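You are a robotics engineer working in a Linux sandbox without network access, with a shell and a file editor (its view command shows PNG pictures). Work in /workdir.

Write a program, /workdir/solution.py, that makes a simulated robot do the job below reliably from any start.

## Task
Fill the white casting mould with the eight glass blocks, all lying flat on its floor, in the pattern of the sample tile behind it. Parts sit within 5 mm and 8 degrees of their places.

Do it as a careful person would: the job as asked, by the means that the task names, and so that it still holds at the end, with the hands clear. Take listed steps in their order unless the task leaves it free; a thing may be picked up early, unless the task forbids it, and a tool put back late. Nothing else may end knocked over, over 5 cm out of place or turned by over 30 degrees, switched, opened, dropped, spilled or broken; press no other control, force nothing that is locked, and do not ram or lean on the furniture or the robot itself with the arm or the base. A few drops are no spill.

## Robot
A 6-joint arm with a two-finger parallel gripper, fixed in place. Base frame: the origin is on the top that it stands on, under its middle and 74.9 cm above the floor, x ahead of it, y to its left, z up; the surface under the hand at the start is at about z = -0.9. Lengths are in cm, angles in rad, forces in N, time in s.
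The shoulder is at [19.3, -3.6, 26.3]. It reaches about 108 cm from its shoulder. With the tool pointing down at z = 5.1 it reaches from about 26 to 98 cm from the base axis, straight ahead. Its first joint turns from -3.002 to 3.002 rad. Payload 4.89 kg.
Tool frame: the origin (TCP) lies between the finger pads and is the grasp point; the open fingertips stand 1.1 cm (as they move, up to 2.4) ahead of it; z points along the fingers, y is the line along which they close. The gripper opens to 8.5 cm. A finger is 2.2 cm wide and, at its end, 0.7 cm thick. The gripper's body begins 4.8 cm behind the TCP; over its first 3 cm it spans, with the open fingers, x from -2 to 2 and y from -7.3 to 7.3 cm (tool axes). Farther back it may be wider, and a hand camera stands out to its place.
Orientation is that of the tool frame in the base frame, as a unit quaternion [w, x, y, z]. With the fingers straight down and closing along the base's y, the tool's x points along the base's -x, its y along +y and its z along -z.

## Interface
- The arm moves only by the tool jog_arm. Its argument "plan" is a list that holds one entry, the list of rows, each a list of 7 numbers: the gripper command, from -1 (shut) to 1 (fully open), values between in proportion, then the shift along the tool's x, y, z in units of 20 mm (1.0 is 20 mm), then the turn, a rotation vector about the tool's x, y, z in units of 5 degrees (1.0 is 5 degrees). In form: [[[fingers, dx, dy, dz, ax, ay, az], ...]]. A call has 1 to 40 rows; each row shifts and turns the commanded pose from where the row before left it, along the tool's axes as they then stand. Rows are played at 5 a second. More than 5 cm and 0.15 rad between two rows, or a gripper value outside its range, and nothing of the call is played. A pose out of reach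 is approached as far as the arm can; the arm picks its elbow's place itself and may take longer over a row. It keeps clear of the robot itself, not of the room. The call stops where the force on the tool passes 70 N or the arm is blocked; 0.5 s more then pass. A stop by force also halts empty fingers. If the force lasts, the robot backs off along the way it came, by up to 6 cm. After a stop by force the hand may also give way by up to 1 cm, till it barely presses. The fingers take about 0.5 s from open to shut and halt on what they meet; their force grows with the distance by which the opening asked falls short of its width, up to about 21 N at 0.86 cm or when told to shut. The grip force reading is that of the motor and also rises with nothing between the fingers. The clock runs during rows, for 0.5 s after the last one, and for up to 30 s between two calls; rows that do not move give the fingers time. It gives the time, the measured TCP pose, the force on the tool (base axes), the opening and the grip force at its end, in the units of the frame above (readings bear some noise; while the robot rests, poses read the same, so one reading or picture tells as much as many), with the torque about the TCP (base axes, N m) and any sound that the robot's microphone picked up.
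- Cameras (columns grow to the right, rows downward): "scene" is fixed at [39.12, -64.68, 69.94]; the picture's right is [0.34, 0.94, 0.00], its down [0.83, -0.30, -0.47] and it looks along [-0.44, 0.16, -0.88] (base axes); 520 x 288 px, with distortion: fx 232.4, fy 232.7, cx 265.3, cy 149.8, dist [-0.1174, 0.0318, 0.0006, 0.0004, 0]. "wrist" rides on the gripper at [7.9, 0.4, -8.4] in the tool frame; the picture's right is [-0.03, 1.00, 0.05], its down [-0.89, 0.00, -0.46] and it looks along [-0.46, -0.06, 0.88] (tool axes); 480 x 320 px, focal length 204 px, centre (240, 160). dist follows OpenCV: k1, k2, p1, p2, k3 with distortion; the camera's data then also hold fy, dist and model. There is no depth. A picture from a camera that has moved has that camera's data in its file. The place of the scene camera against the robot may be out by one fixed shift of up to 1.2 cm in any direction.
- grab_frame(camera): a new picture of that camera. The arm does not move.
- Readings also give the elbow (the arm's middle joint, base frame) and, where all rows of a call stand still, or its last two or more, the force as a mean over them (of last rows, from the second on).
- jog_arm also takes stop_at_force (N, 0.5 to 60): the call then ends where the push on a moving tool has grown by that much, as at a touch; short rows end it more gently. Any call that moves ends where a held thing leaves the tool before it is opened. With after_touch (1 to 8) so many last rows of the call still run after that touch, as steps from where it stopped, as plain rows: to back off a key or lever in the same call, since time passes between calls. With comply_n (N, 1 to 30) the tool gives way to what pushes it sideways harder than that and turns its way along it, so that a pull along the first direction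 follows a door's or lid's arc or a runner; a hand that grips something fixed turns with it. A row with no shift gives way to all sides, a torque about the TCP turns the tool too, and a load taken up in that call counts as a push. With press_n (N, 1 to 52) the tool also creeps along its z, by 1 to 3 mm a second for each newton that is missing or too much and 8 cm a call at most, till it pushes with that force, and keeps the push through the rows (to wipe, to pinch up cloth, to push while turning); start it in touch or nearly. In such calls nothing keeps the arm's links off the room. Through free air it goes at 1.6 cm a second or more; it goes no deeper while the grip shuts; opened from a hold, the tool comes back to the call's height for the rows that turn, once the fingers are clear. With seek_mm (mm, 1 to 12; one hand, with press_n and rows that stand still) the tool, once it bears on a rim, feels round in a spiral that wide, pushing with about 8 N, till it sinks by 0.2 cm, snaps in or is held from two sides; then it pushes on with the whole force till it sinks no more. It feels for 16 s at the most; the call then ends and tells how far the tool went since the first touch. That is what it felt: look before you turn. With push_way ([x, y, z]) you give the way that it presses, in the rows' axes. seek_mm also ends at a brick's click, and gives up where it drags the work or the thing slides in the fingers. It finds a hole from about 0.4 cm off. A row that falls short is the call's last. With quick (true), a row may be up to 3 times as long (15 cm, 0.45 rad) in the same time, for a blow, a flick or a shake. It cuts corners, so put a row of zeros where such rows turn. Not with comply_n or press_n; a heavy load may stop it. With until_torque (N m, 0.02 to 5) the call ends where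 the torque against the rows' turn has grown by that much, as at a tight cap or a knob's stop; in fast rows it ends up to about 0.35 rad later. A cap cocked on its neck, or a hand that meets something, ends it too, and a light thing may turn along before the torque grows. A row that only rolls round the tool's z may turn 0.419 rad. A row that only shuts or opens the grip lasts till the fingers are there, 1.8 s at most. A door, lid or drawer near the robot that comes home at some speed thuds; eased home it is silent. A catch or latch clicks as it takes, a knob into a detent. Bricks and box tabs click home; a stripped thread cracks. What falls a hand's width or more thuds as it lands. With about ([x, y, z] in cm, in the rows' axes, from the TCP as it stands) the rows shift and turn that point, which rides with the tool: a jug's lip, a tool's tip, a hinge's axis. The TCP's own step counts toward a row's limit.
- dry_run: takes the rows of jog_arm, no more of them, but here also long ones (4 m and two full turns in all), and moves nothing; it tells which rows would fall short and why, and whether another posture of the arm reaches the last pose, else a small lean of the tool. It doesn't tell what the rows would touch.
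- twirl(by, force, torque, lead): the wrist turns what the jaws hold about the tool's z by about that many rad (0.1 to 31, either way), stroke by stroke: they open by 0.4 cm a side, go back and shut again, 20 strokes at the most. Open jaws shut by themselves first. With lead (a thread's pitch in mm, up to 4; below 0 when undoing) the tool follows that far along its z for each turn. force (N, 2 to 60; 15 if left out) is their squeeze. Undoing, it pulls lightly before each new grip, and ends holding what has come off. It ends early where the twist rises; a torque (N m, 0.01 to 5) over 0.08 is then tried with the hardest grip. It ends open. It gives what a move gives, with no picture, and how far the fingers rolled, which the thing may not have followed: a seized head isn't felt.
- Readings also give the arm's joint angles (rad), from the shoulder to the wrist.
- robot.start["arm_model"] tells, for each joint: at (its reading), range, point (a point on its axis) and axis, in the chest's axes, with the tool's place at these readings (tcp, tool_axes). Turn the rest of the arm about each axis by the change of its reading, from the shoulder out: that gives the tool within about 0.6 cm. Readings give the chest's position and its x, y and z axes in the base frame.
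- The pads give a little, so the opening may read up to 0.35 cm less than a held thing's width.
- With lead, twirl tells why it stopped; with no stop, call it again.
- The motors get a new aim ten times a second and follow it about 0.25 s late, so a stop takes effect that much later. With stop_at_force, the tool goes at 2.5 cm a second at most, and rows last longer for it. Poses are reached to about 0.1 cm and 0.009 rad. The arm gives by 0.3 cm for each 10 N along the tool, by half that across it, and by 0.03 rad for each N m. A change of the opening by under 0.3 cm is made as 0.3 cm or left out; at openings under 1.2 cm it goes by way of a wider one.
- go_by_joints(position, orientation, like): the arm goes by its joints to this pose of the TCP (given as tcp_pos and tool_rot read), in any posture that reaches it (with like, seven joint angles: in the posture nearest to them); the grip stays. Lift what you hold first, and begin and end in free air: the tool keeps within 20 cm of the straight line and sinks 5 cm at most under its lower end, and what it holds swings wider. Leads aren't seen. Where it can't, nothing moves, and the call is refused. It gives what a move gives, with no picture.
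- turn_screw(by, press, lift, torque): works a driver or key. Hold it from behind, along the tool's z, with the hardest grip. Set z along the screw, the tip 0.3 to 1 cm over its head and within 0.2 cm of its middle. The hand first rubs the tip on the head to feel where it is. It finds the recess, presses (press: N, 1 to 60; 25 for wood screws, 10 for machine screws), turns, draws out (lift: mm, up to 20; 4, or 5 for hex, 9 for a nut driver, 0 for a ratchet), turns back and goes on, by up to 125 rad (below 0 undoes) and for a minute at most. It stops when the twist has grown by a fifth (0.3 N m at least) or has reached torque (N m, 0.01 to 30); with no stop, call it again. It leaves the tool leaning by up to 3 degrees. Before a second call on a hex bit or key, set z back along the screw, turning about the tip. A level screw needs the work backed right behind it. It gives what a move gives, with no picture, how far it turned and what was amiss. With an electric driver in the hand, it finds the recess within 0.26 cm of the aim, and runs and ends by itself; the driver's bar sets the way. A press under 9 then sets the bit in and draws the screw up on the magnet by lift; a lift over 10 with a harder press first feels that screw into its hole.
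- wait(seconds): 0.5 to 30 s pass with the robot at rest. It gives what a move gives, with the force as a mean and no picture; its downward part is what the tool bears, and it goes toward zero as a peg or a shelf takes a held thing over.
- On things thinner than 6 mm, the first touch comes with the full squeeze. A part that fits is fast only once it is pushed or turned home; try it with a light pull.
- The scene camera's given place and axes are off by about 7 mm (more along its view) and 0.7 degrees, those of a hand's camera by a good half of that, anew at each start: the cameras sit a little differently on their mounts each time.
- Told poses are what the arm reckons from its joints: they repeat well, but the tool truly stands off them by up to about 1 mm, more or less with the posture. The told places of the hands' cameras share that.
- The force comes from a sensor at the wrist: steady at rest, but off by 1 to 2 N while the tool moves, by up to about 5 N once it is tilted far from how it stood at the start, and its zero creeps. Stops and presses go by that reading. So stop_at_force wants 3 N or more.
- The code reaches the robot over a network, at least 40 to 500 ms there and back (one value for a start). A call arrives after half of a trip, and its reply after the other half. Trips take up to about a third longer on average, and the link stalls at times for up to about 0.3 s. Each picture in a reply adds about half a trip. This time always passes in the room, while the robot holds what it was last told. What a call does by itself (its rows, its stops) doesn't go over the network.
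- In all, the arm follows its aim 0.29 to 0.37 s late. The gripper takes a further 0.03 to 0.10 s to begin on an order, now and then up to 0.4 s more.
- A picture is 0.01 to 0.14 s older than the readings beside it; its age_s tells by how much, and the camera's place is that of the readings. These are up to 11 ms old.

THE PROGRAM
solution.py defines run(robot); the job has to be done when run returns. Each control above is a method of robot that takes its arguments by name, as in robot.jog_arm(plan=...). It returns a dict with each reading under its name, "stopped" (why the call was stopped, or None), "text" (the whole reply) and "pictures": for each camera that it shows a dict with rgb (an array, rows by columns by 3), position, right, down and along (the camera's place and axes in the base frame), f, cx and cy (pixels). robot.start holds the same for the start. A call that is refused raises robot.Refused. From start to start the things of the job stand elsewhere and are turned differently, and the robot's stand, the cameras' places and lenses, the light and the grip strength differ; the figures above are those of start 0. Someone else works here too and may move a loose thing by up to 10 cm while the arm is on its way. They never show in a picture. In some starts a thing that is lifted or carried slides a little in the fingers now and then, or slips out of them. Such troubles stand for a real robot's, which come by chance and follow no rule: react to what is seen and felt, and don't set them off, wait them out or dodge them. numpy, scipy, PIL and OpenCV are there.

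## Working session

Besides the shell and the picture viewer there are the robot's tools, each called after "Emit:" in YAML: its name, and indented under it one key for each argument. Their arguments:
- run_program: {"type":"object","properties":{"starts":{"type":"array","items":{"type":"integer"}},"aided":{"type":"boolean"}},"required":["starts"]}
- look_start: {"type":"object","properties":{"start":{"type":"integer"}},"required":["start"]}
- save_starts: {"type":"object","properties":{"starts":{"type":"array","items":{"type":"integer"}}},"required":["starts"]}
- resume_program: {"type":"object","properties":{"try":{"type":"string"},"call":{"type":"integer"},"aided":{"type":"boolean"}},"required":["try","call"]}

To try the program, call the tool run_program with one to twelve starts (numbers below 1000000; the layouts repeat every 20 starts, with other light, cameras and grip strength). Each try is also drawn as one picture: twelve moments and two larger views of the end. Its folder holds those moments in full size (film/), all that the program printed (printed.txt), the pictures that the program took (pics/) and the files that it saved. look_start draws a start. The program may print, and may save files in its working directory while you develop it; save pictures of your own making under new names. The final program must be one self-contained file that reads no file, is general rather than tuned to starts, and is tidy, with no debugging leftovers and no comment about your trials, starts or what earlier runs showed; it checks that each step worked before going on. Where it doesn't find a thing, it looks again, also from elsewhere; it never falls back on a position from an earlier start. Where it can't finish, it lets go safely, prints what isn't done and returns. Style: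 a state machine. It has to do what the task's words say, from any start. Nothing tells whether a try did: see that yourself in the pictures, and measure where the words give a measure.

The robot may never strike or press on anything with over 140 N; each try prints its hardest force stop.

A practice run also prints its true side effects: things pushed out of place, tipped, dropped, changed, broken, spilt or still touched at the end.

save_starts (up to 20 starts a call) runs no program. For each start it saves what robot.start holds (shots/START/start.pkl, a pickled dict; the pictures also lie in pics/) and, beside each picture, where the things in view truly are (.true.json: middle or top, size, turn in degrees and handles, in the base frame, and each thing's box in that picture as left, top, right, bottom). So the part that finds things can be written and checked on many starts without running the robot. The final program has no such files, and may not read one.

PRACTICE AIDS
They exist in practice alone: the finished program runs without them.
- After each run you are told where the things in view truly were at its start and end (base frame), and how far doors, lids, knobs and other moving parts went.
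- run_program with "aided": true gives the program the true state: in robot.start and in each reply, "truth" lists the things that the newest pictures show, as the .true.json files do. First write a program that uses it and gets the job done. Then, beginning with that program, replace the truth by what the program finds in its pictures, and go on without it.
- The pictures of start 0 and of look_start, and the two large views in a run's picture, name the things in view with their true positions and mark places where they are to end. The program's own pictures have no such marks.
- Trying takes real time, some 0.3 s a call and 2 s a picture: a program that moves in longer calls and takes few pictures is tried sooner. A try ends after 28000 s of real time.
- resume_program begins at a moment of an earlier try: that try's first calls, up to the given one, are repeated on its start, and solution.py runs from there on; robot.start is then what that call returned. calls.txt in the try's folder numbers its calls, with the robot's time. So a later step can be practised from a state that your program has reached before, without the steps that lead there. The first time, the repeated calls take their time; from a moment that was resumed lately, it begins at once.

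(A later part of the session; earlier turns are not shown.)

```bash
cd /workdir; cat src/i_job.py
```

```text
# ---------------------------------------------------------------- the job

class Job:
    """The state machine. Each state is a method that returns the next state, or None at the end."""

    def __init__(self, robot):
        self.robot = robot
        self.arm = Arm(robot)
        self.mould = None
        self.tile = None
        self.pattern = None
        self.overviews = []     # views from high up, which show where there is room
        self.homes = {}         # colour: the block where it belongs, in the mould's frame
        self.seated = {}        # colour: the block as it was seen at home, in the mould's frame
        self.loose = {}         # colour: the block where it was last seen elsewhere
        self.colour = None      # the block that is being worked on
        self.grip = None
        self.first_seen = None  # that block as it looked in the fingers before it was lifted
        self.used_spots = []
        self.visits = Counter()

    def run(self):
        state = self.find_mould
        while state is not None:
            self.visits[state.__name__, self.colour] += 1
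            LOG(self.arm.reading["clock"], state.__name__, self.colour)
            try:
                state = state() if self.tries(state) < 40 else self.withdraw()
            except Slipped:
                state = self.lost
            except self.robot.Refused as refusal:
                print("Refused:", refusal)
                self.arm.aim = self.arm.pose
                state = None if state == self.withdraw else self.withdraw
        missing = [colour for colour in COLOURS if colour not in self.seated]
        print("Not done; not in place: " + ", ".join(missing) if missing else "All eight blocks lie in the mould.")

    def tries(self, state, colour=None):
        return self.visits[state.__name__, colour or self.colour]

    # ---- what is where

    @property
    def table(self):
        return self.mould.bottom

    def in_room(self, solid):
        return solid.carried(self.mould.pos, self.mould.rot)

    def blocks(self, but=None):
        placed = {colour: self.in_room(block) for colour, block in self.seated.items()}
        return [block for colour, block in {**placed, **self.loose}.items() if colour != but]

    def obstacles(self, but=None):
        return self.blocks(but) + mould_parts(self.mould)

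    def lies_flat(self, block):
        return block.tilt < 0.01 and block.bottom < self.table + 0.2

    def strays(self):
        """The loose blocks that lie on or in the mould, the highest first."""
        inside = self.mould.grown(-0.8).footprint()
        return sorted((colour for colour, block in self.loose.items() if gap(block.footprint(), inside) < 0),
                      key=lambda colour: -self.loose[colour].top)

    def note(self, colour, block):
        """Keep where a block was seen: as seated if it lies flat at home, or else as loose."""
        home, local = self.homes[colour], block.relative(self.mould.pos, self.mould.rot)
        self.seated.pop(colour, None)
        self.loose.pop(colour, None)
        if length((local.pos - home.pos)[:2]) < 0.45 and abs(wrap(local.yaw - home.yaw)) < 0.11 \
                and local.tilt < 0.15 and local.top < home.top + 0.4:
            self.seated[colour] = local.laid_on(home.bottom)
        elif block.tilt < 0.12 and block.top < self.table + block.height + 0.5:
            self.loose[colour] = block.laid_on(self.table)
        else:
            self.loose[colour] = block

    def face_mould(self, mould, yaw):
        """Take the mould's frame in the quarter turn nearest to a yaw."""
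        self.mould = replace(mould, rot=turn((yaw + wrap(mould.yaw - yaw, np.pi / 2)) * UP))

    # ---- going and looking

    def travel(self, goal):
        """Go to a pose, with the fingers and their load above the mould and the blocks on the way."""
        load = self.arm.load
        hanging = 2.6 if load is None else max(-load.carried(np.zeros(3), axes_of(pose)).bottom
                                               for pose in np.linspace(self.arm.aim, goal, 5))
        return self.arm.travel(goal, max(thing.top for thing in self.obstacles()) + hanging + 1.2)

    def look_from(self, poses):
        views = [self.arm.look() for pose in poses if self.travel(pose)]
        if self.arm.load is not None:
            for view in views:
                view.hand.append(self.arm.load.carried(*self.arm.tool_in(view)))
        return views

    def look_round(self, centre, radii):
        """Views that look inward from a circle, in the order of the wrist's roll from its nearer end."""
        count = len(radii)
        headings = arm_bearing(centre) + (np.arange(count) + 0.5 - count / 2) * 2 * np.pi / (count + 0.4)
        poses = [pointing(centre - radius * toward(heading), heading) for heading, radius in zip(headings, radii)]
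        poses = [pose for pose in poses if self.arm.clearance([pose]) > 1]
        return self.look_from(poses if self.arm.aim[3] < headings.mean() else poses[::-1])

    def look_at(self, point, height):
        """Views of a point from three sides, from as little over a height as there is room for."""
        for rise, back, swing in product((0, 6, 12, 21), (0, 7, 14), (0, 0.8, -0.8, 1.6, -1.6, 2.4, -2.4, 3.1)):
            heading = self.arm.aim[3] + swing
            poses = [pointing(at_height(point, self.table + height + rise) + turn(heading * UP) @ (ahead - back, across, 0), heading)
                     for ahead, across in ((1.5, -5.5), (-4, 0), (1.5, 5.5))]
            if back < rise + 3 and all(in_reach(pose) and self.arm.clearance([pose]) > 1.5 for pose in poses):
                views = self.look_from(poses)
                if len(views) >= 2:
                    return views
        return []

    def track_mould(self, views):
        """Bring the mould's pose up to date. Gives how far it has moved, or None if the views don't show it."""
        if not views:
            return None
        before = self.mould
        mould, support = fit_mould(views, before, blockers=self.blocks())
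        if support < 0.85:
            spots = spot_moulds(views[len(views) // 2], at_height(before.pos, before.top), 14, [before.side])
            mould, support = max([(mould, support), *(fit_mould(views, spot) for spot in spots[:2])], key=lambda fit: fit[1])
        LOG("  mould", mould.pos - self.mould.pos, np.degrees(wrap(mould.yaw - self.mould.yaw, np.pi / 2)), support)
        if support < 0.7:
            return None
        self.face_mould(mould, before.yaw)
        return length(self.mould.corners() - before.corners()).max()

    def locate(self, views, colour, near, radius, tumbled=False):
        """Note where a block lies, flat on the table or also tumbled. False if the views don't show it."""
        others = self.obstacles(but=colour)
        block, score = self.loose.get(colour), 0.0
        if block is not None and self.lies_flat(block):
            block, score = confirm_block(views, colour, block, others, flat=True)
        for flat in (True, False)[:1 + tumbled]:
            if score < 1.7:
                found = find_block(views, colour, self.homes[colour], at_height(near, self.table), radius, others, flat)
                block, score = found if found[1] > score + 0.06 * (not flat) else (block, score)
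        LOG("  block", colour, score, None if block is None else (block.pos, np.degrees(block.yaw), np.degrees(block.tilt)))
        if score > 1.2:
            self.note(colour, block)
        return score > 1.2

    # ---- states: getting to know the scene

    def find_mould(self):
        self.arm.move(np.r_[self.arm.aim[:2], CRUISE, self.arm.aim[3:]])
        if self.tries(self.find_mould) == 1:
            view = View(self.robot.start["pictures"]["scene"], Camera())
        elif self.tries(self.find_mould) <= 8:
            self.arm.travel(pointing(self.arm.aim[:3], 0.9 * (self.tries(self.find_mould) - 2), -0.3), CRUISE)
            view = self.arm.look()
        else:
            return self.withdraw
        spots = spot_moulds(view, at_height(self.arm.aim, 2.0), 50, MOULD_SIDES[2::3])
        for spot in [spot for spot in spots[:3] if has_glass_nearby(view, spot)][:1]:
            heading = self.arm.aim[3]
            if not self.arm.travel(pointing(at_height(spot.pos, CRUISE) + 2 * toward(heading), heading), CRUISE):
                continue
            view = self.arm.look()
            for rough in spot_moulds(view, at_height(spot.pos, spot.top), 14, MOULD_SIDES)[:2]:
                mould, support = fit_mould([view], rough, (4, 2.5, 2), resize=1.0)
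                if support > 0.8 and is_hollow(view, mould):
                    self.mould = mould
                    self.arm.camera.white = np.nanmedian(view.sample(view.rgb, grid(mould.pos, 4, 0.5)), (0, 1))
                    return self.survey
        return self.find_mould

    def survey(self):
        self.overviews = [self.arm.look(), *self.look_round(at_height(self.mould.pos, CRUISE), [16] * 8)]
        if len(self.overviews) >= 4:
            mould, support = calibrate(self.overviews, self.mould, rim_known=False)
            LOG("  survey", len(self.overviews), mould_numbers(mould), support, self.arm.camera.error)
            if support > 0.85:
                self.mould = mould
                return self.read_sample
        self.arm.camera.error = np.zeros(6)
        return self.find_mould

    def read_sample(self):
        if self.tries(self.read_sample) > 6:
            return self.withdraw
        guess = self.tile or guess_tile(self.overviews, self.mould)
        if guess is None:
            return self.survey
        above = CRUISE + 3.5 - guess.pos[2]
        back = above * (1.0, 1.0, 0.75, 1.25, 0.6, 0.9)[self.tries(self.read_sample) - 1]
        eyes = [guess.pos + turn(guess.yaw * UP) @ (across, -back, above) for across in (-7, 0, 7)]
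        views = self.look_from([self.arm.looking(eye, guess.pos) for eye in eyes])
        tile, support = locate_tile(views, PATTERN_SIDE * self.mould.side)
        self.tile = tile if support > 0.7 else None
        LOG("  tile", len(views), support, self.tile and (self.tile.pos, np.degrees(self.tile.yaw), np.degrees(self.tile.tilt), self.tile.side / PATTERN_SIDE / self.mould.side))
        if support < 0.96 - 0.03 * self.tries(self.read_sample) or abs((eyes[1] - tile.pos) @ tile.rot[:, 0]) > 6:
            return self.read_sample
        self.pattern = read_pattern(views, tile)
        if self.pattern is None:
            return self.read_sample
        LOG("  pattern", PATTERN_ERROR(self.pattern))
        behind = unit(at_height(tile.pos - self.mould.pos, 0)) + toward(tile.yaw + np.pi / 2)
        self.face_mould(self.mould, bearing(behind) - np.pi / 2)
        return self.take_stock

    def take_stock(self):
        """Find the blocks, and the room that the other things leave for the arm."""
        self.homes = block_homes(self.pattern, self.mould)
        for colour in self.homes:
            self.locate(self.overviews, colour, self.mould.pos, 45)
        self.arm.room = Room(self.overviews, at_height(self.mould.pos, self.table), [self.mould, *self.blocks()], self.tile)
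        return self.measure_mould

    def measure_mould(self):
        """Touch the mould's floor for its height, then fit the mould and the camera's mount from close by."""
        if self.tries(self.measure_mould) > 4:
            return self.withdraw
        arm = self.arm
        views = self.look_round(self.mould.pos + 20 * UP, [-2])
        if self.track_mould(views) is None:
            return self.measure_mould
        above = pointing(at_height(self.mould.pos, self.mould.top + fingertip(0) + 1.2), arm.aim[3])
        arm.fingers = -1.0
        touched = self.travel(above) and not arm.feel(shifted(above, -3.8 * UP), force=4, stride=0.1)
        rise = (arm.pose[2] - fingertip(0) + MOULD_DEPTH * self.mould.side - self.mould.top) * UP
        arm.move(shifted(arm.aim, 5 * UP))
        arm.grip(FULL_OPENING)
        views += self.look_round(self.mould.pos + 9 * UP, [-3, -5, -5, -3])
        if not touched or len(views) < 4:
            return self.measure_mould
        before = arm.camera.error
        arm.camera.error = before + np.r_[rise @ views[0].told_axes, 0, 0, 0]
        mould, support = calibrate(views, self.mould.moved(rise), rim_known=True)
        LOG("  close", rise[2], mould_numbers(mould), support, arm.camera.error)
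        if min(support, fit_mould(views[:1], mould, ())[1]) < 0.9:
            arm.camera.error = before
            return self.measure_mould
        self.mould = mould
        self.homes = block_homes(self.pattern, mould)
        for colour, block in self.loose.items():
            self.loose[colour] = replace(self.homes[colour], pos=block.pos, rot=block.rot).laid_on(self.table)
        return self.choose

    # ---- states: one block after another

    def choose(self):
        for colour in self.strays() + filling_order(self.homes, self.mould):
            if colour not in self.seated and self.tries(self.approach, colour) < 24 and self.tries(self.scan, colour) < 4:
                self.colour = colour
                return self.approach if colour in self.loose else self.scan
        return self.withdraw

    def hemmed_in(self):
        """Whether blocks in the mould leave no room for a finger beside this one."""
        home = self.homes[self.colour]
        middle, _, width = pinches(home)["sides"]
        fingers = box(middle - [1.1, width / 2 + 1.2, 1], middle + [1.1, width / 2 + 1.2, 1]).carried(home.pos, home.rot)
        return any(gap(fingers.footprint(), self.homes[colour].footprint()) < -0.2 for colour in self.seated)

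    def grips_on(self, block):
        """The grips that the arm can take on the block, the best first."""
        home = self.in_room(self.homes[self.colour])
        depth = (0.33 if self.hemmed_in() else 0.44) * block.height if self.lies_flat(block) else None
        choices = []
        for grip in grips(block, depth, [table_solid(self.table), *self.obstacles(but=self.colour)]):
            held = block.relative(grip.pose[:3], axes_of(grip.pose))
            onward = min(self.arm.strain(placing(held, home)), REGRIP_COST) if grip.exact else REGRIP_COST
            choices.append(replace(grip, exact=onward < REGRIP_COST, cost=grip.cost + self.arm.strain(grip.pose) + onward))
        return sorted((grip for grip in choices if np.isfinite(grip.cost)), key=lambda grip: grip.cost)

    def approach(self):
        """Stand over the block, ready to grip it, and see that it is still there."""
        arm, block = self.arm, self.loose[self.colour]
        if self.tries(self.nudge) < 3 and length(block.corners() - self.in_room(self.homes[self.colour]).corners()).max() < 1.6 \
                and block.tilt > 0.06:
            return self.nudge
        choices = self.grips_on(block)
        if not self.lies_flat(block):
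            choices = choices[self.tries(self.grasp) // 3:] + choices
        for grip in choices[:12]:
            LOG("  grip", grip)
            above = shifted(grip.pose, -3.5 * axes_of(grip.pose)[:, 2])
            above[2] = max(above[2], block.top + 1.0 - fingertip(0) * axes_of(above)[2, 2])
            arm.fingers = opening_command(grip.opening + 1.5)
            if not self.travel(above) or not arm.passable([grip.pose]):
                continue
            view = arm.look()
            if not self.lies_flat(block):
                self.grip = grip
                return self.grasp if likeness([view], self.colour, block, self.obstacles(but=self.colour)) > 0.4 else self.search
            if not self.locate([view], self.colour, block.pos, 12):
                return self.search
            seen = self.loose[self.colour]
            if length(seen.corners() - block.corners()).max() > 0.5:
                return self.choose
            self.grip = replace(grip, pose=placing(block.relative(grip.pose[:3], axes_of(grip.pose)), seen))
            return self.grasp
        return self.search

    def grasp(self):
        arm, grip = self.arm, self.grip
        arm.fingers = opening_command(grip.opening)
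        above = shifted(grip.pose, -3.0 * axes_of(grip.pose)[:, 2])
        arm.move(above)
        if arm.feel(grip.pose, stride=0.3):
            arm.grip(0)
            LOG("  width", arm.opening, grip.width, arm.pose - grip.pose)
            if abs(arm.opening - grip.width) < (0.3 if grip.exact else 1.2):
                view = arm.look()
                tool = arm.tool_in(view)
                arm.load = self.loose.pop(self.colour).relative(tool[0], axes_of(grip.pose))
                if not grip.exact:
                    return self.set_aside
                seen, support = fit_block([view], arm.load.carried(*tool), [0.1, 0.1, 0, 0, 0, 0], (5, 3, 2), ())
                LOG("  held", arm.load.pos, seen.relative(*tool).pos, support)
                arm.load = seen.relative(*tool)
                self.first_seen, _ = self.see_load(view)
                return self.carry
            arm.grip(grip.opening)
        arm.move(above)
        return self.search

    def see_load(self, view):
        """The block in the tool frame, as it may have slid and turned between the pads."""
        tool, load = self.arm.tool_in(view), self.arm.load
        fits = [fit_block([view], load.moved(drop * UP, (0, pitch, 0)).carried(*tool), [0.3, 0.03, 0.3, 0, 0.1, 0], (8, 4, 2), ())
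                for drop, pitch in ((0, 0), (0.4, 0), (0.2, 0.15), (0.2, -0.15))]
        best = max(support for _, support in fits)
        return next((seen.relative(*tool), support) for seen, support in fits if support > best - 0.04)

    def carry(self):
        """Bring the block over its place, and see how it and the mould lie now."""
        arm = self.arm
        entry, _ = way_in(self.homes[self.colour], self.seated.values(), self.mould)
        if self.strays() or not self.travel(placing(arm.load, self.in_room(entry).moved((entry.height + 1.2) * UP))):
            return self.set_aside
        view = arm.look()
        seen, support = self.see_load(view)
        slide, pitch = seen.pos - self.first_seen.pos, turn_vector(self.first_seen.rot.T @ seen.rot)
        LOG("  slide", slide, np.degrees(pitch), support)
        if support < 0.6 or abs(arm.opening - self.grip.width) > 0.3 or length(pitch) > 0.15:
            return self.set_aside
        if length(slide) > 0.1 or length(pitch) > 0.04:
            arm.load, self.first_seen = arm.load.moved(slide, pitch * (length(pitch) > 0.04)), seen
        view.hand.append(seen.carried(*arm.tool_in(view)))
        moved = self.track_mould([view])
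        return self.insert if moved is not None and moved < 0.5 else self.inspect

    def insert(self):
        """Lower the block by touch as far as the fingers may go, slide it against its walls and let go."""
        arm = self.arm
        entry, snug = way_in(self.homes[self.colour], self.seated.values(), self.mould)
        attempt = self.tries(self.insert) - 1
        entry = entry.moved(0.06 * np.sqrt(attempt // 2) * toward(2.4 * attempt))
        if len(self.seated) == len(self.homes) - 1:
            snug = entry
        down, home = (placing(arm.load, self.in_room(block)) for block in (entry, snug))
        pads = pad_points(arm.opening, arm.opening + 1.0) @ axes_of(home).T
        lift = next(z for z in np.arange(0.06, 9, 0.02)
                    if min(room_round(pose[:3] + z * UP + pads, self.obstacles()) for pose in (down, home)) > 0.14)
        down, home = shifted(down, lift * UP), shifted(home, lift * UP)
        above = np.r_[down[:2], arm.aim[2], down[3:]]
        arm.move(above)
        free = arm.feel(down, force=4)
        LOG("  in", entry.pos - snug.pos, lift, free, arm.pose - down, arm.reading["ft_force"])
        if arm.pose[2] > down[2] + 0.35:
            arm.move(above)
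            return self.set_aside if attempt % 3 == 2 else self.inspect
        arm.feel(np.r_[home[:2], max(home[2], arm.aim[2]), home[3:]], force=8, stride=0.15)
        LOG("  slid", arm.pose - home, arm.reading["ft_force"])
        arm.load = None
        arm.grip(arm.opening + 1.0)
        self.seated[self.colour] = snug
        arm.move(shifted(arm.aim, 4 * UP), stride=1.5)
        return self.inspect

    def inspect(self):
        """Look into the mould, and see that each block that was put there lies flat at home."""
        if self.arm.load is None:
            self.arm.fingers = 1.0
        views = self.look_at(self.mould.pos, 11)
        moved = self.track_mould(views)
        if moved is None and self.track_mould(self.look_at(self.mould.pos, CRUISE)) is None:
            return self.withdraw
        if moved is None or moved > 3:
            return self.inspect
        for colour in list(self.seated):
            block, others = self.in_room(self.seated[colour]), self.obstacles(but=colour)
            if any(gap(block.footprint(), stray.footprint()) < -0.5 for stray in self.loose.values()):
                continue
            block, score = confirm_block(views, colour, block, others, flat=True)
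            free, _ = confirm_block(views, colour, block, others, flat=False)
            LOG("  seat", colour, block.relative(self.mould.pos, self.mould.rot).pos - self.homes[colour].pos, np.degrees(wrap(block.yaw - self.mould.yaw)), free.top - block.top, score)
            if score < 1.5 or free.top > block.top + 0.3:
                found = find_block(views, colour, self.homes[colour], at_height(block.pos, self.table), 5, others, flat=False)
                block = found[0] if found[1] > max(score + 0.03, 1.2) else block
                LOG("  doubt", colour, found[1], found[0] and (found[0].top - self.in_room(self.homes[colour]).top, np.degrees(found[0].tilt)))
            self.note(colour, block)
        return self.choose if self.arm.load is None else self.carry

    # ---- states: putting things right

    def lost(self):
        """The block has slipped out: it lies somewhere under the hand."""
        arm = self.arm
        self.loose[self.colour] = arm.load.carried(arm.aim[:3], axes_of(arm.aim))
        arm.load = None
        arm.move(shifted(arm.aim, 3 * UP))
        return self.search

    def search(self):
        """Look closely round the block's last place, for it and for the blocks that may have moved with it."""
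        self.arm.fingers = 1.0
        near = self.loose[self.colour].pos
        views = self.look_at(near, 13)
        if length(near - self.mould.pos) < 14:
            self.track_mould(views)
        if not views or not self.locate(views, self.colour, near, 12, tumbled=True):
            return self.scan
        for colour, block in list(self.loose.items()):
            if colour != self.colour and length(block.pos - near) < 9:
                self.locate(views, colour, block.pos, 10)
        block = self.loose.get(self.colour)
        if block is not None and not self.lies_flat(block) and length((block.pos - near)[:2]) > 4:
            return self.search
        return self.inspect if length(near - self.mould.pos) < 14 else self.choose

    def scan(self):
        """Look over the whole table for a block that isn't where it was."""
        self.arm.fingers = 1.0
        self.loose.pop(self.colour, None)
        views = self.look_round(at_height(self.mould.pos, CRUISE), [20 - 4 * self.tries(self.scan)] * 8)
        if self.track_mould(views) is None:
            return self.choose
        if not self.locate(views, self.colour, self.mould.pos, 50, tumbled=True) or self.colour in self.seated:
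            return self.choose
        return self.search if self.tries(self.scan) < 3 else self.approach

    def nudge(self):
        """Push a block that has caught on an edge downhill, with shut fingers that pass over the others."""
        arm, block, home = self.arm, self.loose[self.colour], self.in_room(self.homes[self.colour])
        way = unit(at_height(block.rot[:, 2], 0))
        rear = block.face()[(block.face() @ way).argsort()[:2]].mean(0)
        first, last = (at_height(rear + way * (((thing.corners() - rear) @ way).min() + ahead), home.top + 0.2 + fingertip(0))
                       for thing, ahead in ((block, -1.5), (home, -0.2)))
        heading = min((bearing(way) + side for side in (np.pi / 2, -np.pi / 2)), key=lambda h: arm.strain(pointing(first, h)))
        arm.fingers = -1.0
        if self.travel(pointing(first + 3 * UP, heading)):
            if arm.feel(pointing(first, heading)):
                arm.feel(pointing(last, heading), force=6, stride=0.15)
            arm.move(shifted(arm.aim, 4 * UP))
        return self.search

    def free_spots(self):
        """Patches of the table where a block is easy to get at, the best first."""
        room = self.arm.room
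        spots = room.ground[::2, ::2].reshape(-1, 3)
        space = np.minimum(room_round(spots[:, None] + UP, [self.mould, *self.blocks()]), room.free(spots))
        cost = (3 * np.maximum(8 - space, 0) + 2 * np.maximum(14 - room.free(spots + 10 * UP), 0)
                + np.maximum(np.abs(length((spots - SHOULDER)[:, :2]) - 62) - 16, 0)
                + 0.1 * length(spots - self.arm.aim[:3]) + 0.2 * length(spots - self.mould.pos))
        cost[space < 5] = np.inf
        for spot in self.used_spots[len(self.used_spots) - self.tries(self.set_aside) + 1:]:
            cost += 3 * (length(spots - spot) < 6)
        for _ in range(8):
            if np.isfinite(cost.min()):
                spot = spots[cost.argmin()]
                cost[length(spots - spot) < 5] = np.inf
                yield at_height(spot, self.table)

    def set_aside(self):
        """Lay the held block on the table, the right way up and so that it can be gripped afresh."""
        arm = self.arm
        lean, tilt = best_lean(arm.load)
        choices = []
        for (rank, spot), swing in product(enumerate(self.free_spots()), (0, 0.8, -0.8, 1.6, -1.6)):
            laid = arm.load.carried(np.zeros(3), axes_of([0, 0, 0, arm.aim[3] + swing, *lean]))
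            laid = laid.moved(spot - at_height(laid.pos, laid.bottom))
            pose = placing(arm.load, laid)
            cost = 0.7 * rank + 0.3 * abs(swing) + arm.strain(pose)
            if cost < min((choice[0] for choice in choices), default=np.inf) + 1 and hand_is_clear(pose, self.obstacles()):
                flat = laid.laid_on(self.table)
                onward = min((grip.cost for grip in self.grips_on(flat)), default=50)
                choices.append((cost + onward, pose, flat if tilt < 0.1 else laid))
        for cost, pose, laid in sorted(choices, key=lambda choice: choice[0]):
            LOG("  aside", cost, pose, tilt)
            if self.travel(shifted(pose, 3 * UP)):
                arm.feel(shifted(pose, -0.3 * UP), force=4)
                arm.load = None
                arm.grip(arm.opening + 2.0)
                arm.move(shifted(arm.aim, -3 * axes_of(pose)[:, 2]), shifted(arm.aim, 3 * UP - 3 * axes_of(pose)[:, 2]))
                self.loose[self.colour] = laid
                self.used_spots.append(laid.pos)
                if not self.lies_flat(laid):
                    return self.search
                return self.inspect if length(self.grip.pose[:3] - self.mould.pos) < 12 else self.choose
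        return self.withdraw

    def withdraw(self):
        """Set down whatever is still held, and take the hand clear."""
        arm = self.arm
        if arm.load is not None:
            arm.load = None
            arm.feel(shifted(arm.aim, (self.table - arm.aim[2]) * UP), force=4, stride=0.4)
            arm.grip(arm.opening + 1.0)
        arm.move(shifted(arm.aim, np.clip(CRUISE - arm.aim[2], 0, 10) * UP))
        return None


def run(robot):
    Job(robot).run()
```

```bash
cd /workdir; cat src/a_geom.py src/b_view.py
```

```text
"""Fill the casting mould with the glass blocks, in the pattern of the sample tile.

Lengths are in cm and angles in rad, in the robot's base frame unless said otherwise.
"""
from collections import Counter
from dataclasses import dataclass, replace
from functools import lru_cache
from itertools import combinations, product

import cv2
import numpy as np
from scipy import ndimage
from scipy.optimize import least_squares
from scipy.spatial.transform import Rotation

# Proportions of the casting set, as fractions of the mould's outer side.
MOULD_HEIGHT = 0.158
MOULD_DEPTH = 0.066
MOULD_MOUTH = 0.829
MOULD_INSIDE = 0.803
PATTERN_SIDE = 0.790
BLOCK_HEIGHT = 0.145
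MOULD_SIDES = np.arange(13.0, 18.1, 0.5)
BLOCK_PLAY = 0.05
WALL_PUSH = 0.04
BLOCK_BEVEL = 0.035
ROOM_RADIUS = 60
ROOM_HEIGHT = 28
CRUISE = 32.0
MARGIN = 2.5
REGRIP_COST = 6.0
FULL_OPENING = 8.52
MAX_ROWS = 40
LEANS = np.radians([0, 10, -10, 20, -20, 30, 40, 50, 60])

# Coloured glass: its range of hue (degrees), least saturation and least brightness (white is 1).
GLASS = {"red": (-30, 7, 0.49, 0.22), "orange": (7, 32, 0.56, 0.42), "yellow": (37, 68, 0.56, 0.42),
         "green": (72, 138, 0.36, 0.12), "teal": (142, 204, 0.30, 0.12), "blue": (204, 247, 0.30, 0.12),
         "purple": (247, 310, 0.30, 0.12)}
COLOURS = [*GLASS, "black"]

UP = np.array([0.0, 0.0, 1.0])
SQUARE = np.array([[-0.5, -0.5], [0.5, -0.5], [0.5, 0.5], [-0.5, 0.5]])
# The edges of a four-sided prism: first and last corner, then the faces to the left and to the right.
EDGES = np.array([edge for i in range(4) for edge in
                  ([i, (i + 1) % 4, 4, i], [i + 4, (i + 1) % 4 + 4, i, 5], [i, i + 4, i, (i - 1) % 4])])


# ---------------------------------------------------------------- geometry

def turn(vector):
    return cv2.Rodrigues(np.array(vector, float))[0]


def turn_vector(rot):
    return Rotation.from_matrix(rot).as_rotvec()


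def wrap(angle, period=2 * np.pi):
    return (angle + period / 2) % period - period / 2


def toward(angle):
    return np.array([np.cos(angle), np.sin(angle), 0.0])


def bearing(vector):
    return np.arctan2(vector[1], vector[0])


def length(vector):
    return np.linalg.norm(vector, axis=-1)


def unit(vector):
    return vector / np.maximum(length(vector), 1e-9)[..., None]


def at_height(point, z):
    return np.array([point[0], point[1], z], float)


def side_lines(outline):
    """Outward normals and offsets of the sides of an anticlockwise convex outline."""
    along = unit(np.roll(outline, -1, 0) - outline)
    normals = np.c_[along[:, 1], -along[:, 0]]
    return normals, (normals * outline).sum(1)


def outline_of(normals, offsets):
    return np.array([np.linalg.solve(normals[[i - 1, i]], offsets[[i - 1, i]]) for i in range(len(normals))])


def hull(points):
    return cv2.convexHull(np.ascontiguousarray(points, np.float32))[:, 0].astype(float)


def centroid(outline):
    m = cv2.moments(outline.astype(np.float32).reshape(-1, 1, 2))
    return np.array([m["m10"], m["m01"]]) / m["m00"]


def gap(first, second):
    """Room between two convex outlines; below zero where they overlap."""
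    def beyond(a, b):
        normals, offsets = side_lines(a)
        return ((b @ normals.T).min(0) - offsets).max()
    return max(beyond(first, second), beyond(second, first))


@dataclass(eq=False)
class Solid:
    """A convex prism: its outline and height, and the pose of its middle."""
    outline: np.ndarray
    height: float
    pos: np.ndarray
    rot: np.ndarray

    @property
    def yaw(self):
        return bearing(self.rot[:, 0])

    @property
    def tilt(self):
        return np.arccos(np.clip(self.rot[2, 2], -1, 1))

    @property
    def side(self):
        return np.ptp(self.outline[:, 1])

    @property
    def top(self):
        return self.corners()[:, 2].max()

    @property
    def bottom(self):
        return self.corners()[:, 2].min()

    def face(self, level=0.5, scale=1.0):
        z = np.full(len(self.outline), level * self.height)
        return np.column_stack([self.outline * scale, z]) @ self.rot.T + self.pos

    def corners(self):
        return np.vstack([self.face(0.5), self.face(-0.5)])

    def footprint(self):
        return hull(self.corners()[:, :2])

    def moved(self, shift, twist=(0, 0, 0)):
        return replace(self, pos=self.pos + shift, rot=self.rot @ turn(twist))

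    def laid_on(self, level):
        return replace(self, pos=at_height(self.pos, level + self.height / 2), rot=turn(self.yaw * UP))

    def carried(self, pos, rot):
        """This solid, given in a frame at pos and rot, in that frame's parent."""
        return replace(self, pos=pos + rot @ self.pos, rot=rot @ self.rot)

    def relative(self, pos, rot):
        return self.carried(-rot.T @ pos, rot.T)

    def grown(self, margin):
        normals, offsets = side_lines(self.outline)
        return replace(self, outline=outline_of(normals, offsets + margin), height=self.height + 2 * margin)

    def planes(self):
        """Normals and offsets of the sides, the top and the bottom."""
        normals, offsets = side_lines(self.outline)
        normals = np.vstack([np.c_[normals, 0 * offsets], UP, -UP]) @ self.rot.T
        return normals, np.r_[offsets, self.height / 2, self.height / 2] + normals @ self.pos

    def edges_seen(self, eye):
        """Corner pairs of the edges that face the eye, and which of them form the silhouette."""
        normals, offsets = self.planes()
        faces = (normals @ eye > offsets)[EDGES[:, 2:]].sum(1)
        return EDGES[faces > 0, :2], faces[faces > 0] == 1

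    def entry(self, eye, rays):
        """How many ray lengths from the eye the solid begins; infinite where a ray misses it."""
        normals, offsets = self.planes()
        rate = rays @ normals.T + 1e-12
        crossing = (offsets - normals @ eye) / rate
        enter = np.where(rate < 0, crossing, 0).max(-1)
        return np.where(enter < np.where(rate > 0, crossing, np.inf).min(-1), enter, np.inf)

    def hides(self, eye, points):
        return self.entry(eye, points - eye) < 1


def room_round(points, solids):
    """How far the nearest of a set of points is from the solids; below zero if it is inside one."""
    return np.min([(points @ normals.T - offsets).max(-1).min(-1)
                   for normals, offsets in (solid.planes() for solid in solids)], 0)


def box(low, high):
    low, high = np.minimum(low, high), np.maximum(low, high)
    return Solid(SQUARE * (high - low)[:2], high[2] - low[2], (low + high) / 2, np.eye(3))


def table_solid(height):
    return box([-200, -200, height - 20], [200, 200, height])


def mould_solid(x, y, yaw, rim, side):
    height = MOULD_HEIGHT * side
    return Solid(SQUARE * side, height, np.array([x, y, rim - height / 2]), turn(yaw * UP))


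def fingertip(opening):
    """How far the fingertips stand ahead of the TCP: they swing on parallel links."""
    return np.sqrt(5.7 ** 2 - (opening / 2 - 0.6) ** 2) - 3.26


def finger_solids(opening):
    """The fingers in the tool frame: the two pads, their backs, their links and the palm."""
    half, tip = opening / 2, fingertip(opening)
    parts = [(1.1, 0.7, tip - 3.8, tip), (0.7, 1.4, tip - 3.8, tip - 1.0), (1.4, 2.8, -6.0, tip - 4.0)]
    fingers = [box([-wide, sign * half, back], [wide, sign * (half + thick), front])
               for wide, thick, back, front in parts for sign in (1, -1)]
    return fingers + [box([-2.0, -7.3, -7.8], [2.0, 7.3, -5.8])]


# ---------------------------------------------------------------- pictures

class Camera:
    """What has been learnt about a camera: the error of its mount, and how it shows white."""

    def __init__(self):
        self.error = np.zeros(6)
        self.white = np.full(3, 215.0, np.float32)


class View:
    """One picture, with the place it was taken from and the hand that stands in it."""

    def __init__(self, picture, camera, hand=()):
        self.rgb = np.asarray(picture["rgb"], np.float32)
        self.camera = camera
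        self.hand = list(hand)
        self.told_eye = np.array(picture["position"], float)
        self.told_axes = np.array([picture["right"], picture["down"], picture["along"]], float).T
        self.focal = np.array([picture["f"], picture.get("fy", picture["f"])])
        self.middle = np.array([picture["cx"], picture["cy"]]) - 0.5
        self.distortion = picture.get("dist")
        self.size = np.array(self.rgb.shape[1::-1])

    @property
    def eye(self):
        return self.told_eye + self.told_axes @ self.camera.error[:3]

    @property
    def axes(self):
        return self.told_axes @ turn(self.camera.error[3:])

    def project(self, points):
        seen = (points - self.eye) @ self.axes
        flat = seen[..., :2] / np.maximum(seen[..., 2:], 0.05)
        if self.distortion is not None:
            r2 = np.minimum((flat ** 2).sum(-1, keepdims=True), 3.0)
            flat = flat * (1 + self.distortion[0] * r2 + self.distortion[1] * r2 ** 2)
        return flat * self.focal + self.middle

    def rays(self, pixels):
        flat = (pixels - self.middle) / self.focal
        return unit(np.concatenate([flat, np.ones_like(flat[..., :1])], -1) @ self.axes.T)

    def covers(self, pixels, border=0):
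        return ((pixels >= border) & (pixels <= self.size - 1 - border)).all(-1)

    def mask(self, solids, margin=0):
        mask = np.zeros(self.rgb.shape[:2], np.uint8)
        for solid in solids:
            cv2.fillConvexPoly(mask, np.round(hull(self.project(solid.corners())) * 16).astype(np.int32), 1, shift=4)
        return cv2.dilate(mask, np.ones((2 * margin + 1,) * 2, np.uint8)) > 0

    def depth(self, solids):
        """For each pixel, how far it is to the nearest of the solids."""
        depth = np.full(self.rgb.shape[:2], np.inf)
        for solid in solids:
            covered = self.mask([solid])
            depth[covered] = np.minimum(depth[covered], solid.entry(self.eye, self.rays(np.argwhere(covered)[:, ::-1])))
        return depth

    def sample(self, image, points):
        """Values of an image of this view at a grid of points; NaN where they are out of sight."""
        image = image.astype(np.float32)
        image[self.mask(self.hand, 4)] = np.nan
        return cv2.remap(image, self.project(points).astype(np.float32), None, cv2.INTER_LINEAR,
                         borderValue=(np.nan,) * 4)

    def hsv(self):
        return cv2.split(cv2.cvtColor(cv2.GaussianBlur(self.rgb / self.camera.white, (0, 0), 0.6), cv2.COLOR_RGB2HSV))

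    def glass(self, colour, shaded=False):
        """How much each pixel looks like glass of this colour, lit or also shaded, from 0 to 1."""
        hue, saturation, value = self.hsv()
        if colour == "black":
            return ramp(value * (1 + 2 * saturation), 0.45, 0.33)
        first, last, palest, darkest = np.add(GLASS[colour], np.multiply(shaded, (-12, 8, 0, -0.3)))
        return (ramp(np.abs(wrap(hue - (first + last) / 2, 360)) - (last - first) / 2, 3, -3)
                * ramp(saturation - palest, -0.06, 0.06) * ramp(value - darkest, -0.05, 0.05))

    def whiteness(self):
        """How much each pixel stands out as white from the table, from 0 to 1."""
        level = (self.rgb / self.camera.white).min(2)
        table = np.percentile(level[~self.mask(self.hand, 4)], 40)
        return ramp(level / table, 1.15, 1.7)


def ramp(values, zero, one):
    return np.clip((values - zero) / (one - zero), 0, 1)


def soften(misses, scale):
    """Misses for a least-squares fit, with those far beyond the scale played down."""
    return np.sign(misses) * scale * np.sqrt(np.log1p((misses / scale) ** 2))


def grid(centre, radius, step, across=(1, 0, 0), down=(0, 1, 0)):
    """A square of points round a centre, by rows and columns."""
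    ticks = np.arange(-round(radius / step), round(radius / step) + 1) * step
    return centre + ticks[None, :, None] * np.array(across) + ticks[:, None, None] * np.array(down)


def stencil(outline, step, radius):
    """An outline about the origin, drawn with soft edges on such a square of points."""
    cells = 2 * round(radius / step) + 1
    fine = np.zeros((4 * cells, 4 * cells), np.float32)
    cv2.fillConvexPoly(fine, np.round((outline / step + cells / 2) * 4 - 0.5).astype(np.int32), 1)
    return cv2.resize(fine, (cells, cells), interpolation=cv2.INTER_AREA)


def match(evidence, inside, around):
    """For each place, the mean evidence under one stencil less that under another."""
    kernel = inside / inside.sum() - around / around.sum()
    return cv2.filter2D(np.nan_to_num(evidence - 0.5).astype(np.float32), -1, kernel, borderType=cv2.BORDER_CONSTANT)


def find_edges(view, segments, reach, blockers):
    """Look across each segment, at many places, for the picture's nearest strong edge.

    Gives the pixels found, which of the places are in sight and which of them show an edge.
    """
    share = np.linspace(0.1, 0.9, 16)[None, :, None]
    points = segments[:, :1] * (1 - share) + segments[:, 1:] * share
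    pixels = view.project(points)
    along = unit(pixels[:, -1] - pixels[:, 0])[:, None, None]
    normal = along[..., ::-1] * [1, -1]
    steps = np.arange(-reach - 0.75, reach + 0.8, 0.25)
    lines = pixels[:, :, None] + steps[:, None] * normal
    profile = np.mean([cv2.remap(view.rgb, (lines + shift * along).reshape(-1, len(steps), 2).astype(np.float32),
                                 None, cv2.INTER_CUBIC, borderMode=cv2.BORDER_REPLICATE) for shift in (-1, 0, 1)], 0)
    profile = profile ** 2 / (2 * profile.mean((1, 2), keepdims=True) + 10)
    strength = length(profile[:, 6:] - profile[:, :-6])
    steps = steps[4:-4]
    before, here, after = strength[:, :-2], strength[:, 1:-1], strength[:, 2:]
    peaks = np.where((here >= before) & (here > after) & (here > 9), here, 0)
    best = np.arange(len(peaks)), (np.sqrt(peaks) * np.exp(-(steps / reach) ** 2)).argmax(1)
    bend = np.minimum(before[best] - 2 * here[best] + after[best], -1e-6)
    offset = steps[best[1]] + 0.25 * np.clip(0.5 * (before[best] - after[best]) / bend, -1, 1)
    in_sight = view.covers(pixels, 3) & (length(pixels[:, -1] - pixels[:, 0]) > 4)[:, None]
    for solid in [*(part.grown(0.15) for part in view.hand), *blockers]:
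        in_sight &= ~solid.hides(view.eye, points + 0.12 * UP)
    found = pixels + offset.reshape(*in_sight.shape, 1) * normal[:, 0]
    return found, in_sight, in_sight & (peaks[best] > 0).reshape(in_sight.shape)


def fit_edges(views, corners, edges, guess, spread, reaches, blockers=()):
    """Fit a wire model to the edges in the views.

    corners(x) gives the model's corners for the parameters x; edges(x, view) gives the corner pairs
    that the view sees and which of them must show. spread is how far each parameter may be from
    the guess (0 holds it). Gives the parameters and the share of those edges that showed.
    """
    guess, spread = np.array(guess, float), np.array(spread, float)
    basis = np.diag(spread)[spread > 0]
    change = np.zeros(len(basis))

    def misses(points, view, pairs, found):
        ends = view.project(points)[pairs]
        along = unit(ends[:, 1] - ends[:, 0])
        return ((found - ends[:, :1]) * (along[:, None, ::-1] * [1, -1])).sum(-1)

    def observe(reach):
        x = guess + change @ basis
        points = corners(x)
        for view in views:
            pairs, needed = edges(x, view)
            found, in_sight, shown = find_edges(view, points[pairs], reach, blockers)
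            weight = np.minimum(length(np.diff(view.project(points)[pairs], axis=1)) / 40, 1)
            yield view, pairs, found, shown, np.sqrt(weight) * (0.5 + 0.5 * needed[:, None]), \
                weight * in_sight * needed[:, None]

    def residuals(trial, sightings, scale):
        points = corners(guess + trial @ basis)
        return np.concatenate([0.5 * trial] + [(weight * soften(misses(points, view, pairs, found), scale))[shown]
                                               for view, pairs, found, shown, weight, _ in sightings])

    for reach in reaches:
        change = least_squares(residuals, change, args=(list(observe(reach)), reach / 4), ftol=1e-4, max_nfev=25).x
    x = guess + change @ basis
    hits = dues = 0.0
    for view, pairs, found, shown, _, due in observe(2.5):
        tolerance = max(1.1, 0.09 * view.focal[0] / length(corners(x).mean(0) - view.eye))
        hits += due[shown & (np.abs(misses(corners(x), view, pairs, found)) < tolerance)].sum()
        dues += due.sum()
    return x, hits / max(dues, 16)
```

```bash
cd /workdir; cat src/c_mould.py src/d_tile.py src/e_block.py
```

```text
# ---------------------------------------------------------------- the mould

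RING = np.array([[0, 1], [1, 2], [2, 3], [3, 0]])


def mould_numbers(mould):
    return [*mould.pos[:2], mould.yaw, mould.top, mould.side]


def mould_corners(x):
    mould = mould_solid(*x[:5])
    return np.vstack([mould.face(), mould.face(scale=MOULD_MOUTH)])


def mould_edges(x, view):
    return np.vstack([RING, RING + 4]), np.arange(8) < 4


def spot_moulds(view, centre, radius, sides):
    """White square rims in the view, within a radius of a point at rim height; the likeliest first."""
    step = 0.3
    points = grid(centre, radius + 10, step)
    evidence = view.sample(view.whiteness(), points)
    best = np.full(evidence.shape, -1.0)
    shape = np.zeros((*evidence.shape, 2))
    for yaw, side in product(np.radians(np.arange(0, 90, 5)), sides):
        square = SQUARE @ turn(yaw * UP)[:2, :2].T
        mouth, rim, beyond = (stencil(square * s, step, 0.85 * side) for s in (MOULD_MOUTH * side, side, side + 2))
        score = match(evidence, rim - mouth, beyond - rim)
        shape[score > best] = yaw, side
        best = np.maximum(best, score)
    peaks = np.argwhere((best == ndimage.maximum_filter(best, 41)) & (best > 0.25))
    peaks = sorted(map(tuple, peaks), key=lambda peak: -best[peak])
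    return [mould_solid(*points[peak][:2], shape[peak][0], centre[2], shape[peak][1]) for peak in peaks]


def fit_mould(views, mould, reaches=(6, 3, 2), resize=0.0, blockers=()):
    x, support = fit_edges(views, mould_corners, mould_edges, mould_numbers(mould),
                           [0.5, 0.5, 0.05, 0, resize], reaches, blockers)
    return mould_solid(*x), support


def has_glass_nearby(view, mould):
    points = grid(mould.pos, 30, 0.5)
    return sum((view.sample(view.glass(colour, shaded=True), points) > 0.5).sum() > 15 for colour in GLASS) >= 5


def is_hollow(view, mould):
    """Whether the rim has an inner edge, which tells the mould from a plain slab."""
    _, in_sight, shown = find_edges(view, mould_corners(mould_numbers(mould))[RING + 4], 2, ())
    return shown.sum() > max(24, 0.7 * in_sight.sum())


def calibrate(views, mould, rim_known):
    """Fit the mould and the error of the camera's mount together, to views from many sides."""
    camera = views[0].camera

    def corners(x):
        camera.error = x[5:]
        return mould_corners(x)

    spread = [1, 1, 0.1, 0 if rim_known else 2, 1] + [0.4] * 3 + [0.007] * 3
    x, support = fit_edges(views, corners, mould_edges, [*mould_numbers(mould), *camera.error], spread,
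                           (10, 6, 4, 2.5, 1.5, 1.5))
    camera.error = x[5:]
    return mould_solid(*x[:5]), support


# ---------------------------------------------------------------- the sample tile

def tile_cells(view):
    """A mask of each colour's cell, in a patch that holds them all; None if there is no such patch."""
    labels = np.stack([view.glass(colour) > 0.5 for colour in COLOURS]) & ~view.mask(view.hand, 3)
    vividness = np.prod(view.hsv()[1:], 0)
    for _ in range(2):  # the second time without the tile's board, which is like a dull orange
        count, patches = cv2.connectedComponents(cv2.dilate(labels.any(0).astype(np.uint8), np.ones((4, 4), np.uint8)))
        areas = np.array([np.bincount(patches[label], minlength=count) for label in labels]).min(0)
        if areas.max() < 15:
            return None
        labels &= patches == areas.argmax()
        labels[COLOURS.index("orange")] &= vividness > 0.63 * np.median(vividness[labels[COLOURS.index("yellow")]])
    return np.array([largest_part(label) for label in labels])


def middle_pixel(mask):
    return np.argwhere(mask).mean(0)[::-1]


def largest_part(mask):
    _, parts = cv2.connectedComponents(mask.astype(np.uint8), connectivity=4)
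    return mask & (parts == np.bincount(parts[mask], minlength=1).argmax())


def triangulate(views, pixels):
    rays = np.array([view.rays(pixel) for view, pixel in zip(views, pixels)])
    across = np.eye(3) - rays[:, :, None] * rays[:, None]
    return np.linalg.lstsq(across.sum(0), sum(a @ view.eye for a, view in zip(across, views)), rcond=None)[0]


def outline_edges(x, view):
    return RING, np.ones(4, bool)


def guess_tile(views, mould):
    """Roughly where the tile stands: at about its own height, leaning back and facing the mould."""
    side = PATTERN_SIDE * mould.side
    places = []
    for view in views:
        cells = tile_cells(view)
        if cells is not None:
            ray = view.rays(middle_pixel(cells.any(0)))
            places.append(view.eye + ray * (mould.bottom + side - view.eye[2]) / min(ray[2], -0.01))
    places = [place for place in places if length(place - mould.pos) < 55]
    if not places:
        return None
    place = np.median(places, 0)
    return Solid(SQUARE * side, 0.0, place, turn((bearing(place - mould.pos) - np.pi / 2) * UP) @ turn([1.0, 0, 0]))


def locate_tile(views, side):
    """The tile's face as a flat solid, x to its right and y up it; None unless two views agree on it."""
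    sightings = [(view, masks) for view in views if (masks := tile_cells(view)) is not None]
    if len(sightings) < 2:
        return None, 0.0
    views, masks = zip(*sightings)
    cells = np.array([triangulate(views, map(middle_pixel, cell)) for cell in zip(*masks)])
    normal = np.linalg.svd(cells - cells.mean(0))[2][2]
    normal *= np.sign(normal @ (views[0].eye - cells.mean(0)))
    right = unit(np.cross(UP, normal))
    rot = np.column_stack([right, np.cross(normal, right), normal])
    points = grid(cells.mean(0), side, 0.15, *rot.T[:2])
    evidence = np.mean([view.sample(masks.any(0), points) for view, masks in sightings], 0)
    inner, face, beyond = (stencil(SQUARE * (side + extra), 0.15, 0.7 * side) for extra in (-3, 0, 3))
    score = match(evidence, face - inner, beyond - face)
    rough = Solid(SQUARE * side, 0.0, points.reshape(-1, 3)[score.argmax()], rot)

    def tile(x):
        return replace(rough.moved(x[:3], x[3:6]), outline=SQUARE * x[6])

    x, support = fit_edges(views, lambda x: tile(x).face(), outline_edges, [0] * 6 + [side],
                           [1] * 3 + [0.1] * 3 + [0.1], (1.6, 1.6, 1.3, 1.3))
    return tile(x), support


def four_corners(mask):
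    outline = hull(np.argwhere(mask)[:, ::-1]).astype(np.float32)
    for tolerance in range(2, 40):
        simple = cv2.approxPolyDP(outline, tolerance, True)[:, 0]
        if len(simple) <= 4:
            return simple.astype(int) if len(simple) == 4 else None
    return None


def squared_up(outline):
    """A cell with its nearly level or upright sides made so."""
    normals, _ = side_lines(outline)
    straight = np.abs(normals).max(1) > np.cos(np.radians(6))
    normals[straight] = np.round(normals[straight])
    return outline_of(normals, (normals * (outline + np.roll(outline, -1, 0)) / 2).sum(1))


def read_pattern(views, tile):
    """The four-sided cell of each colour on a tile of side 1, or None if they don't fill it."""
    points = grid(tile.pos, 0.49 * tile.side, 0.06, *tile.rot.T[:2])
    shown = [[view.sample(mask, points) for mask in masks] for view in views if (masks := tile_cells(view)) is not None]
    cores = np.array([largest_part(ndimage.binary_opening(like > len(shown) / 2.5, iterations=4)) for like in np.nansum(shown, 0)])
    if not cores.any((1, 2)).all():
        return None
    owner = np.argmin([ndimage.distance_transform_edt(~core) for core in cores], 0)
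    pattern = {}
    for index, colour in enumerate(COLOURS):
        corners = four_corners(owner == index)
        if corners is None:
            return None
        rough = ((points[corners[:, 1], corners[:, 0]] - tile.pos) @ tile.rot[:, :2]).ravel()
        on_rim = np.abs(rough) > 0.46 * tile.side
        x, _ = fit_edges(views, lambda x: tile.pos + x.reshape(4, 2) @ tile.rot[:, :2].T, outline_edges,
                         np.where(on_rim, np.sign(rough) * tile.side / 2, rough), 0.5 * ~on_rim, (4, 3, 2, 1.5))
        pattern[colour] = squared_up(x.reshape(4, 2) / tile.side)
    area = sum(cv2.contourArea(cell.astype(np.float32)) for cell in pattern.values())
    overlap = -min(gap(*pair) for pair in combinations(pattern.values(), 2))
    return pattern if abs(area - 1) < 0.007 and overlap < 0.012 else None


# ---------------------------------------------------------------- the blocks

def block_homes(pattern, mould):
    """Each block where it belongs, in the mould's frame. Its parallel sides run along its own x."""
    homes = {}
    height = BLOCK_HEIGHT * mould.side
    for colour, cell in pattern.items():
        normals, offsets = side_lines(cell * PATTERN_SIDE * mould.side)
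        outline = outline_of(normals, offsets - BLOCK_PLAY)
        across = normals[(normals * np.roll(normals, 2, 0)).sum(1).argmin()]
        rot = turn(wrap(bearing(across) - np.pi / 2, np.pi) * UP)
        middle = at_height(centroid(outline), mould.height / 2 - MOULD_DEPTH * mould.side + height / 2)
        homes[colour] = Solid((outline - middle[:2]) @ rot[:2, :2], height, middle, rot)
    return homes


@lru_cache(16)
def block_evidence(view, colour):
    """How much each pixel looks like this block's top, which may glare, and its side, which may be dark."""
    glare = (view.rgb > np.minimum(1.05 * view.camera.white, 245)).all(2).astype(np.float32)
    top = np.maximum(view.glass(colour), 0.65 * cv2.dilate(glare, np.ones((3, 3), np.uint8)))
    return top, np.max([top, 0.85 * view.glass(colour, shaded=True), 0.6 * ramp(view.hsv()[2], 0.4, 0.3)], 0)


def likeness(views, colour, block, others):
    """How well the block's silhouette is filled with its colour and is not surrounded by it, up to 1."""
    scores, weights = [], []
    for view in views:
        free = ~view.mask(view.hand, 3)
        inside = free & (view.depth([block]) < view.depth(others))
        around = free & view.mask([block.grown(0.6)], 2) & ~view.mask([block], 2)
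        if inside.sum() > 30 and around.any() and view.covers(view.project(block.corners())).sum() >= 6:
            top, side = block_evidence(view, colour)
            scores.append(side[inside].mean() - 2 * (top[around] > 0.7).mean())
            weights.append(inside.sum())
    return np.average(scores, weights=weights) if scores else 0.0


def fit_block(views, block, spread, reaches, others):
    """Fit a block's pose to the edges; spread is for its shift along, then its turn about, its own axes."""
    def posed(x, shape=block.grown(-BLOCK_BEVEL)):
        return shape.moved(block.rot @ x[:3], x[3:])

    x, support = fit_edges(views, lambda x: posed(x).corners(), lambda x, view: posed(x).edges_seen(view.eye),
                           np.zeros(6), spread, reaches, others)
    return posed(x, block), support


def nearest_views(views, point):
    def remoteness(view):
        hidden = not view.covers(view.project(point), 20) or any(s.grown(0.8).hides(view.eye, point) for s in view.hand)
        return length(view.eye - point) + 100 * hidden
    return sorted(views, key=remoteness)[:3]


def colour_spots(views, colour, centre, radius, levels):
    """The likeliest places of a lump of this colour, at some levels over a patch round a point."""
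    step = 0.4
    points = np.array([grid(centre + level * UP, radius + 5, step) for level in levels])
    core, disc = (stencil(SQUARE * side, step, 5) for side in (3, 9))
    layers = np.array([view.sample(np.mean(block_evidence(view, colour), 0), np.vstack(points)) for view in views])
    evidence = (np.nansum(layers, 0) + 0.05) / (np.isfinite(layers).sum(0) + 0.2)
    lumps = np.array([match(level, core, disc - core) for level in evidence.reshape(points.shape[:3])])
    peaks = (lumps == ndimage.maximum_filter(lumps, 13)) & (lumps > max(0.15, 0.4 * lumps.max()))
    return points[peaks][np.argsort(-lumps[peaks])[:3]]


def silhouette_scorer(view, colour, shape, spot, others):
    """A function that tells, for many poses at once, by how many cm2 the block's silhouette fits its colour."""
    distance = length(spot - view.eye)
    top, side = block_evidence(view, colour)
    behind = view.depth(others) - distance
    gain = np.where(np.isfinite(behind) & (side < 0.7), np.minimum(side, 0.45), side) - 0.45
    gain *= np.where(gain < 0, ramp(behind, -1.5, 1.0), 1) * ~view.mask(view.hand, 3)
    sums = np.pad(np.cumsum(gain, 1) - gain / 2, ((1, 1), (0, 0))).astype(np.float32)
    sums -= sums.take([int(view.project(spot)[0])], 1, mode="clip")
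    normals, offsets = shape.planes()
    share = np.linspace(1 / 16, 15 / 16, 8)[:, None]

    def score(corners, pos, rots):
        facing = ((view.eye - pos)[:, None] @ rots)[:, 0] @ normals.T > offsets
        sense = facing[:, EDGES[:, 3]].astype(int) - facing[:, EDGES[:, 2]]
        first, last = np.moveaxis(view.project(corners)[:, EDGES[:, :2]], 2, 0)
        along = (first[:, :, None] + share * (last - first)[:, :, None] + [0, 1]).reshape(len(pos), -1, 2)
        values = cv2.remap(sums, along.astype(np.float32), None, cv2.INTER_LINEAR, borderMode=cv2.BORDER_REPLICATE)
        area = (sense * values.reshape(*sense.shape, -1).mean(2) * (last - first)[..., 1]).sum(1)
        return area * (distance / view.focal[0]) ** 2
    return score


def rough_poses(views, colour, home, spot, table, others, flat):
    """Poses of the block near a spot, flat or any way up, found by hill climbing from many sides."""
    rng = np.random.default_rng(0)
    shape = replace(home, pos=np.zeros(3), rot=np.eye(3))
    scorers = [silhouette_scorer(view, colour, shape, spot, others) for view in views]
    nearby = [table_solid(table)] + [other for other in others if room_round(spot[None], [other]) < 5]

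    def score(pos, rots):
        corners = pos[:, None] + shape.corners() @ np.swapaxes(rots, 1, 2)
        fit = np.mean([scorer(corners, pos, rots) for scorer in scorers], 0)
        if flat:
            return fit
        rims = np.concatenate([corners, corners[:, EDGES[:, :2]].mean(2)], 1)
        return fit + 3 * np.minimum(room_round(rims, nearby) + 0.15, 0)

    rots = Rotation.from_rotvec(np.radians(np.arange(0, 360, 10))[:, None] * UP).as_matrix()
    if not flat:
        rots = np.vstack([rots, Rotation.from_quat(rng.normal(size=(220, 4))).as_matrix()])
    pos = np.tile(spot, (len(rots), 1))
    best = score(pos, rots)
    for size in np.geomspace(1, 0.1, 40 if flat else 120):
        step = size * rng.normal(size=(len(pos), 6)) * ([0.6, 0.6, 0, 0, 0, 0.15] if flat else [0.4] * 3 + [0.2] * 3)
        new_pos, new_rots = pos + step[:, :3], Rotation.from_rotvec(step[:, 3:]).as_matrix() @ rots
        trial = score(new_pos, new_rots)
        better = trial > best
        pos[better], rots[better], best[better] = new_pos[better], new_rots[better], trial[better]
    poses = []
    for index in np.argsort(-best)[:(best > 0.75 * best.max()).sum()]:
        if len(poses) < 8 and all(length(turn_vector(rots[index] @ pose.rot.T)) > 0.3 for pose in poses):
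            poses.append(replace(home, pos=pos[index], rot=rots[index]))
    return poses


def find_block(views, colour, home, centre, radius, others, flat):
    """The block within a radius of a point on the table, and how well the views bear it out, up to 2.

    If flat, it is only looked for lying on the table the right way up.
    """
    found = []
    for spot in colour_spots(views, colour, centre, radius, [home.height / 2] if flat else np.arange(1.0, 6.0)):
        near = nearest_views(views, spot)
        for rough in rough_poses(near, colour, home, spot, centre[2], others, flat):
            found.append(confirm_block(near, colour, rough, others, flat))
    return max(found, key=lambda find: find[1] - 0.01 * find[0].tilt, default=(None, 0.0))


def confirm_block(views, colour, rough, others, flat):
    block, support = fit_block(views, rough, [0.3, 0.3, 0, 0, 0, 0.1] if flat else [0.3] * 3 + [0.1] * 3, (5, 3, 2), others)
    return block, support + likeness(views, colour, block, others)
```

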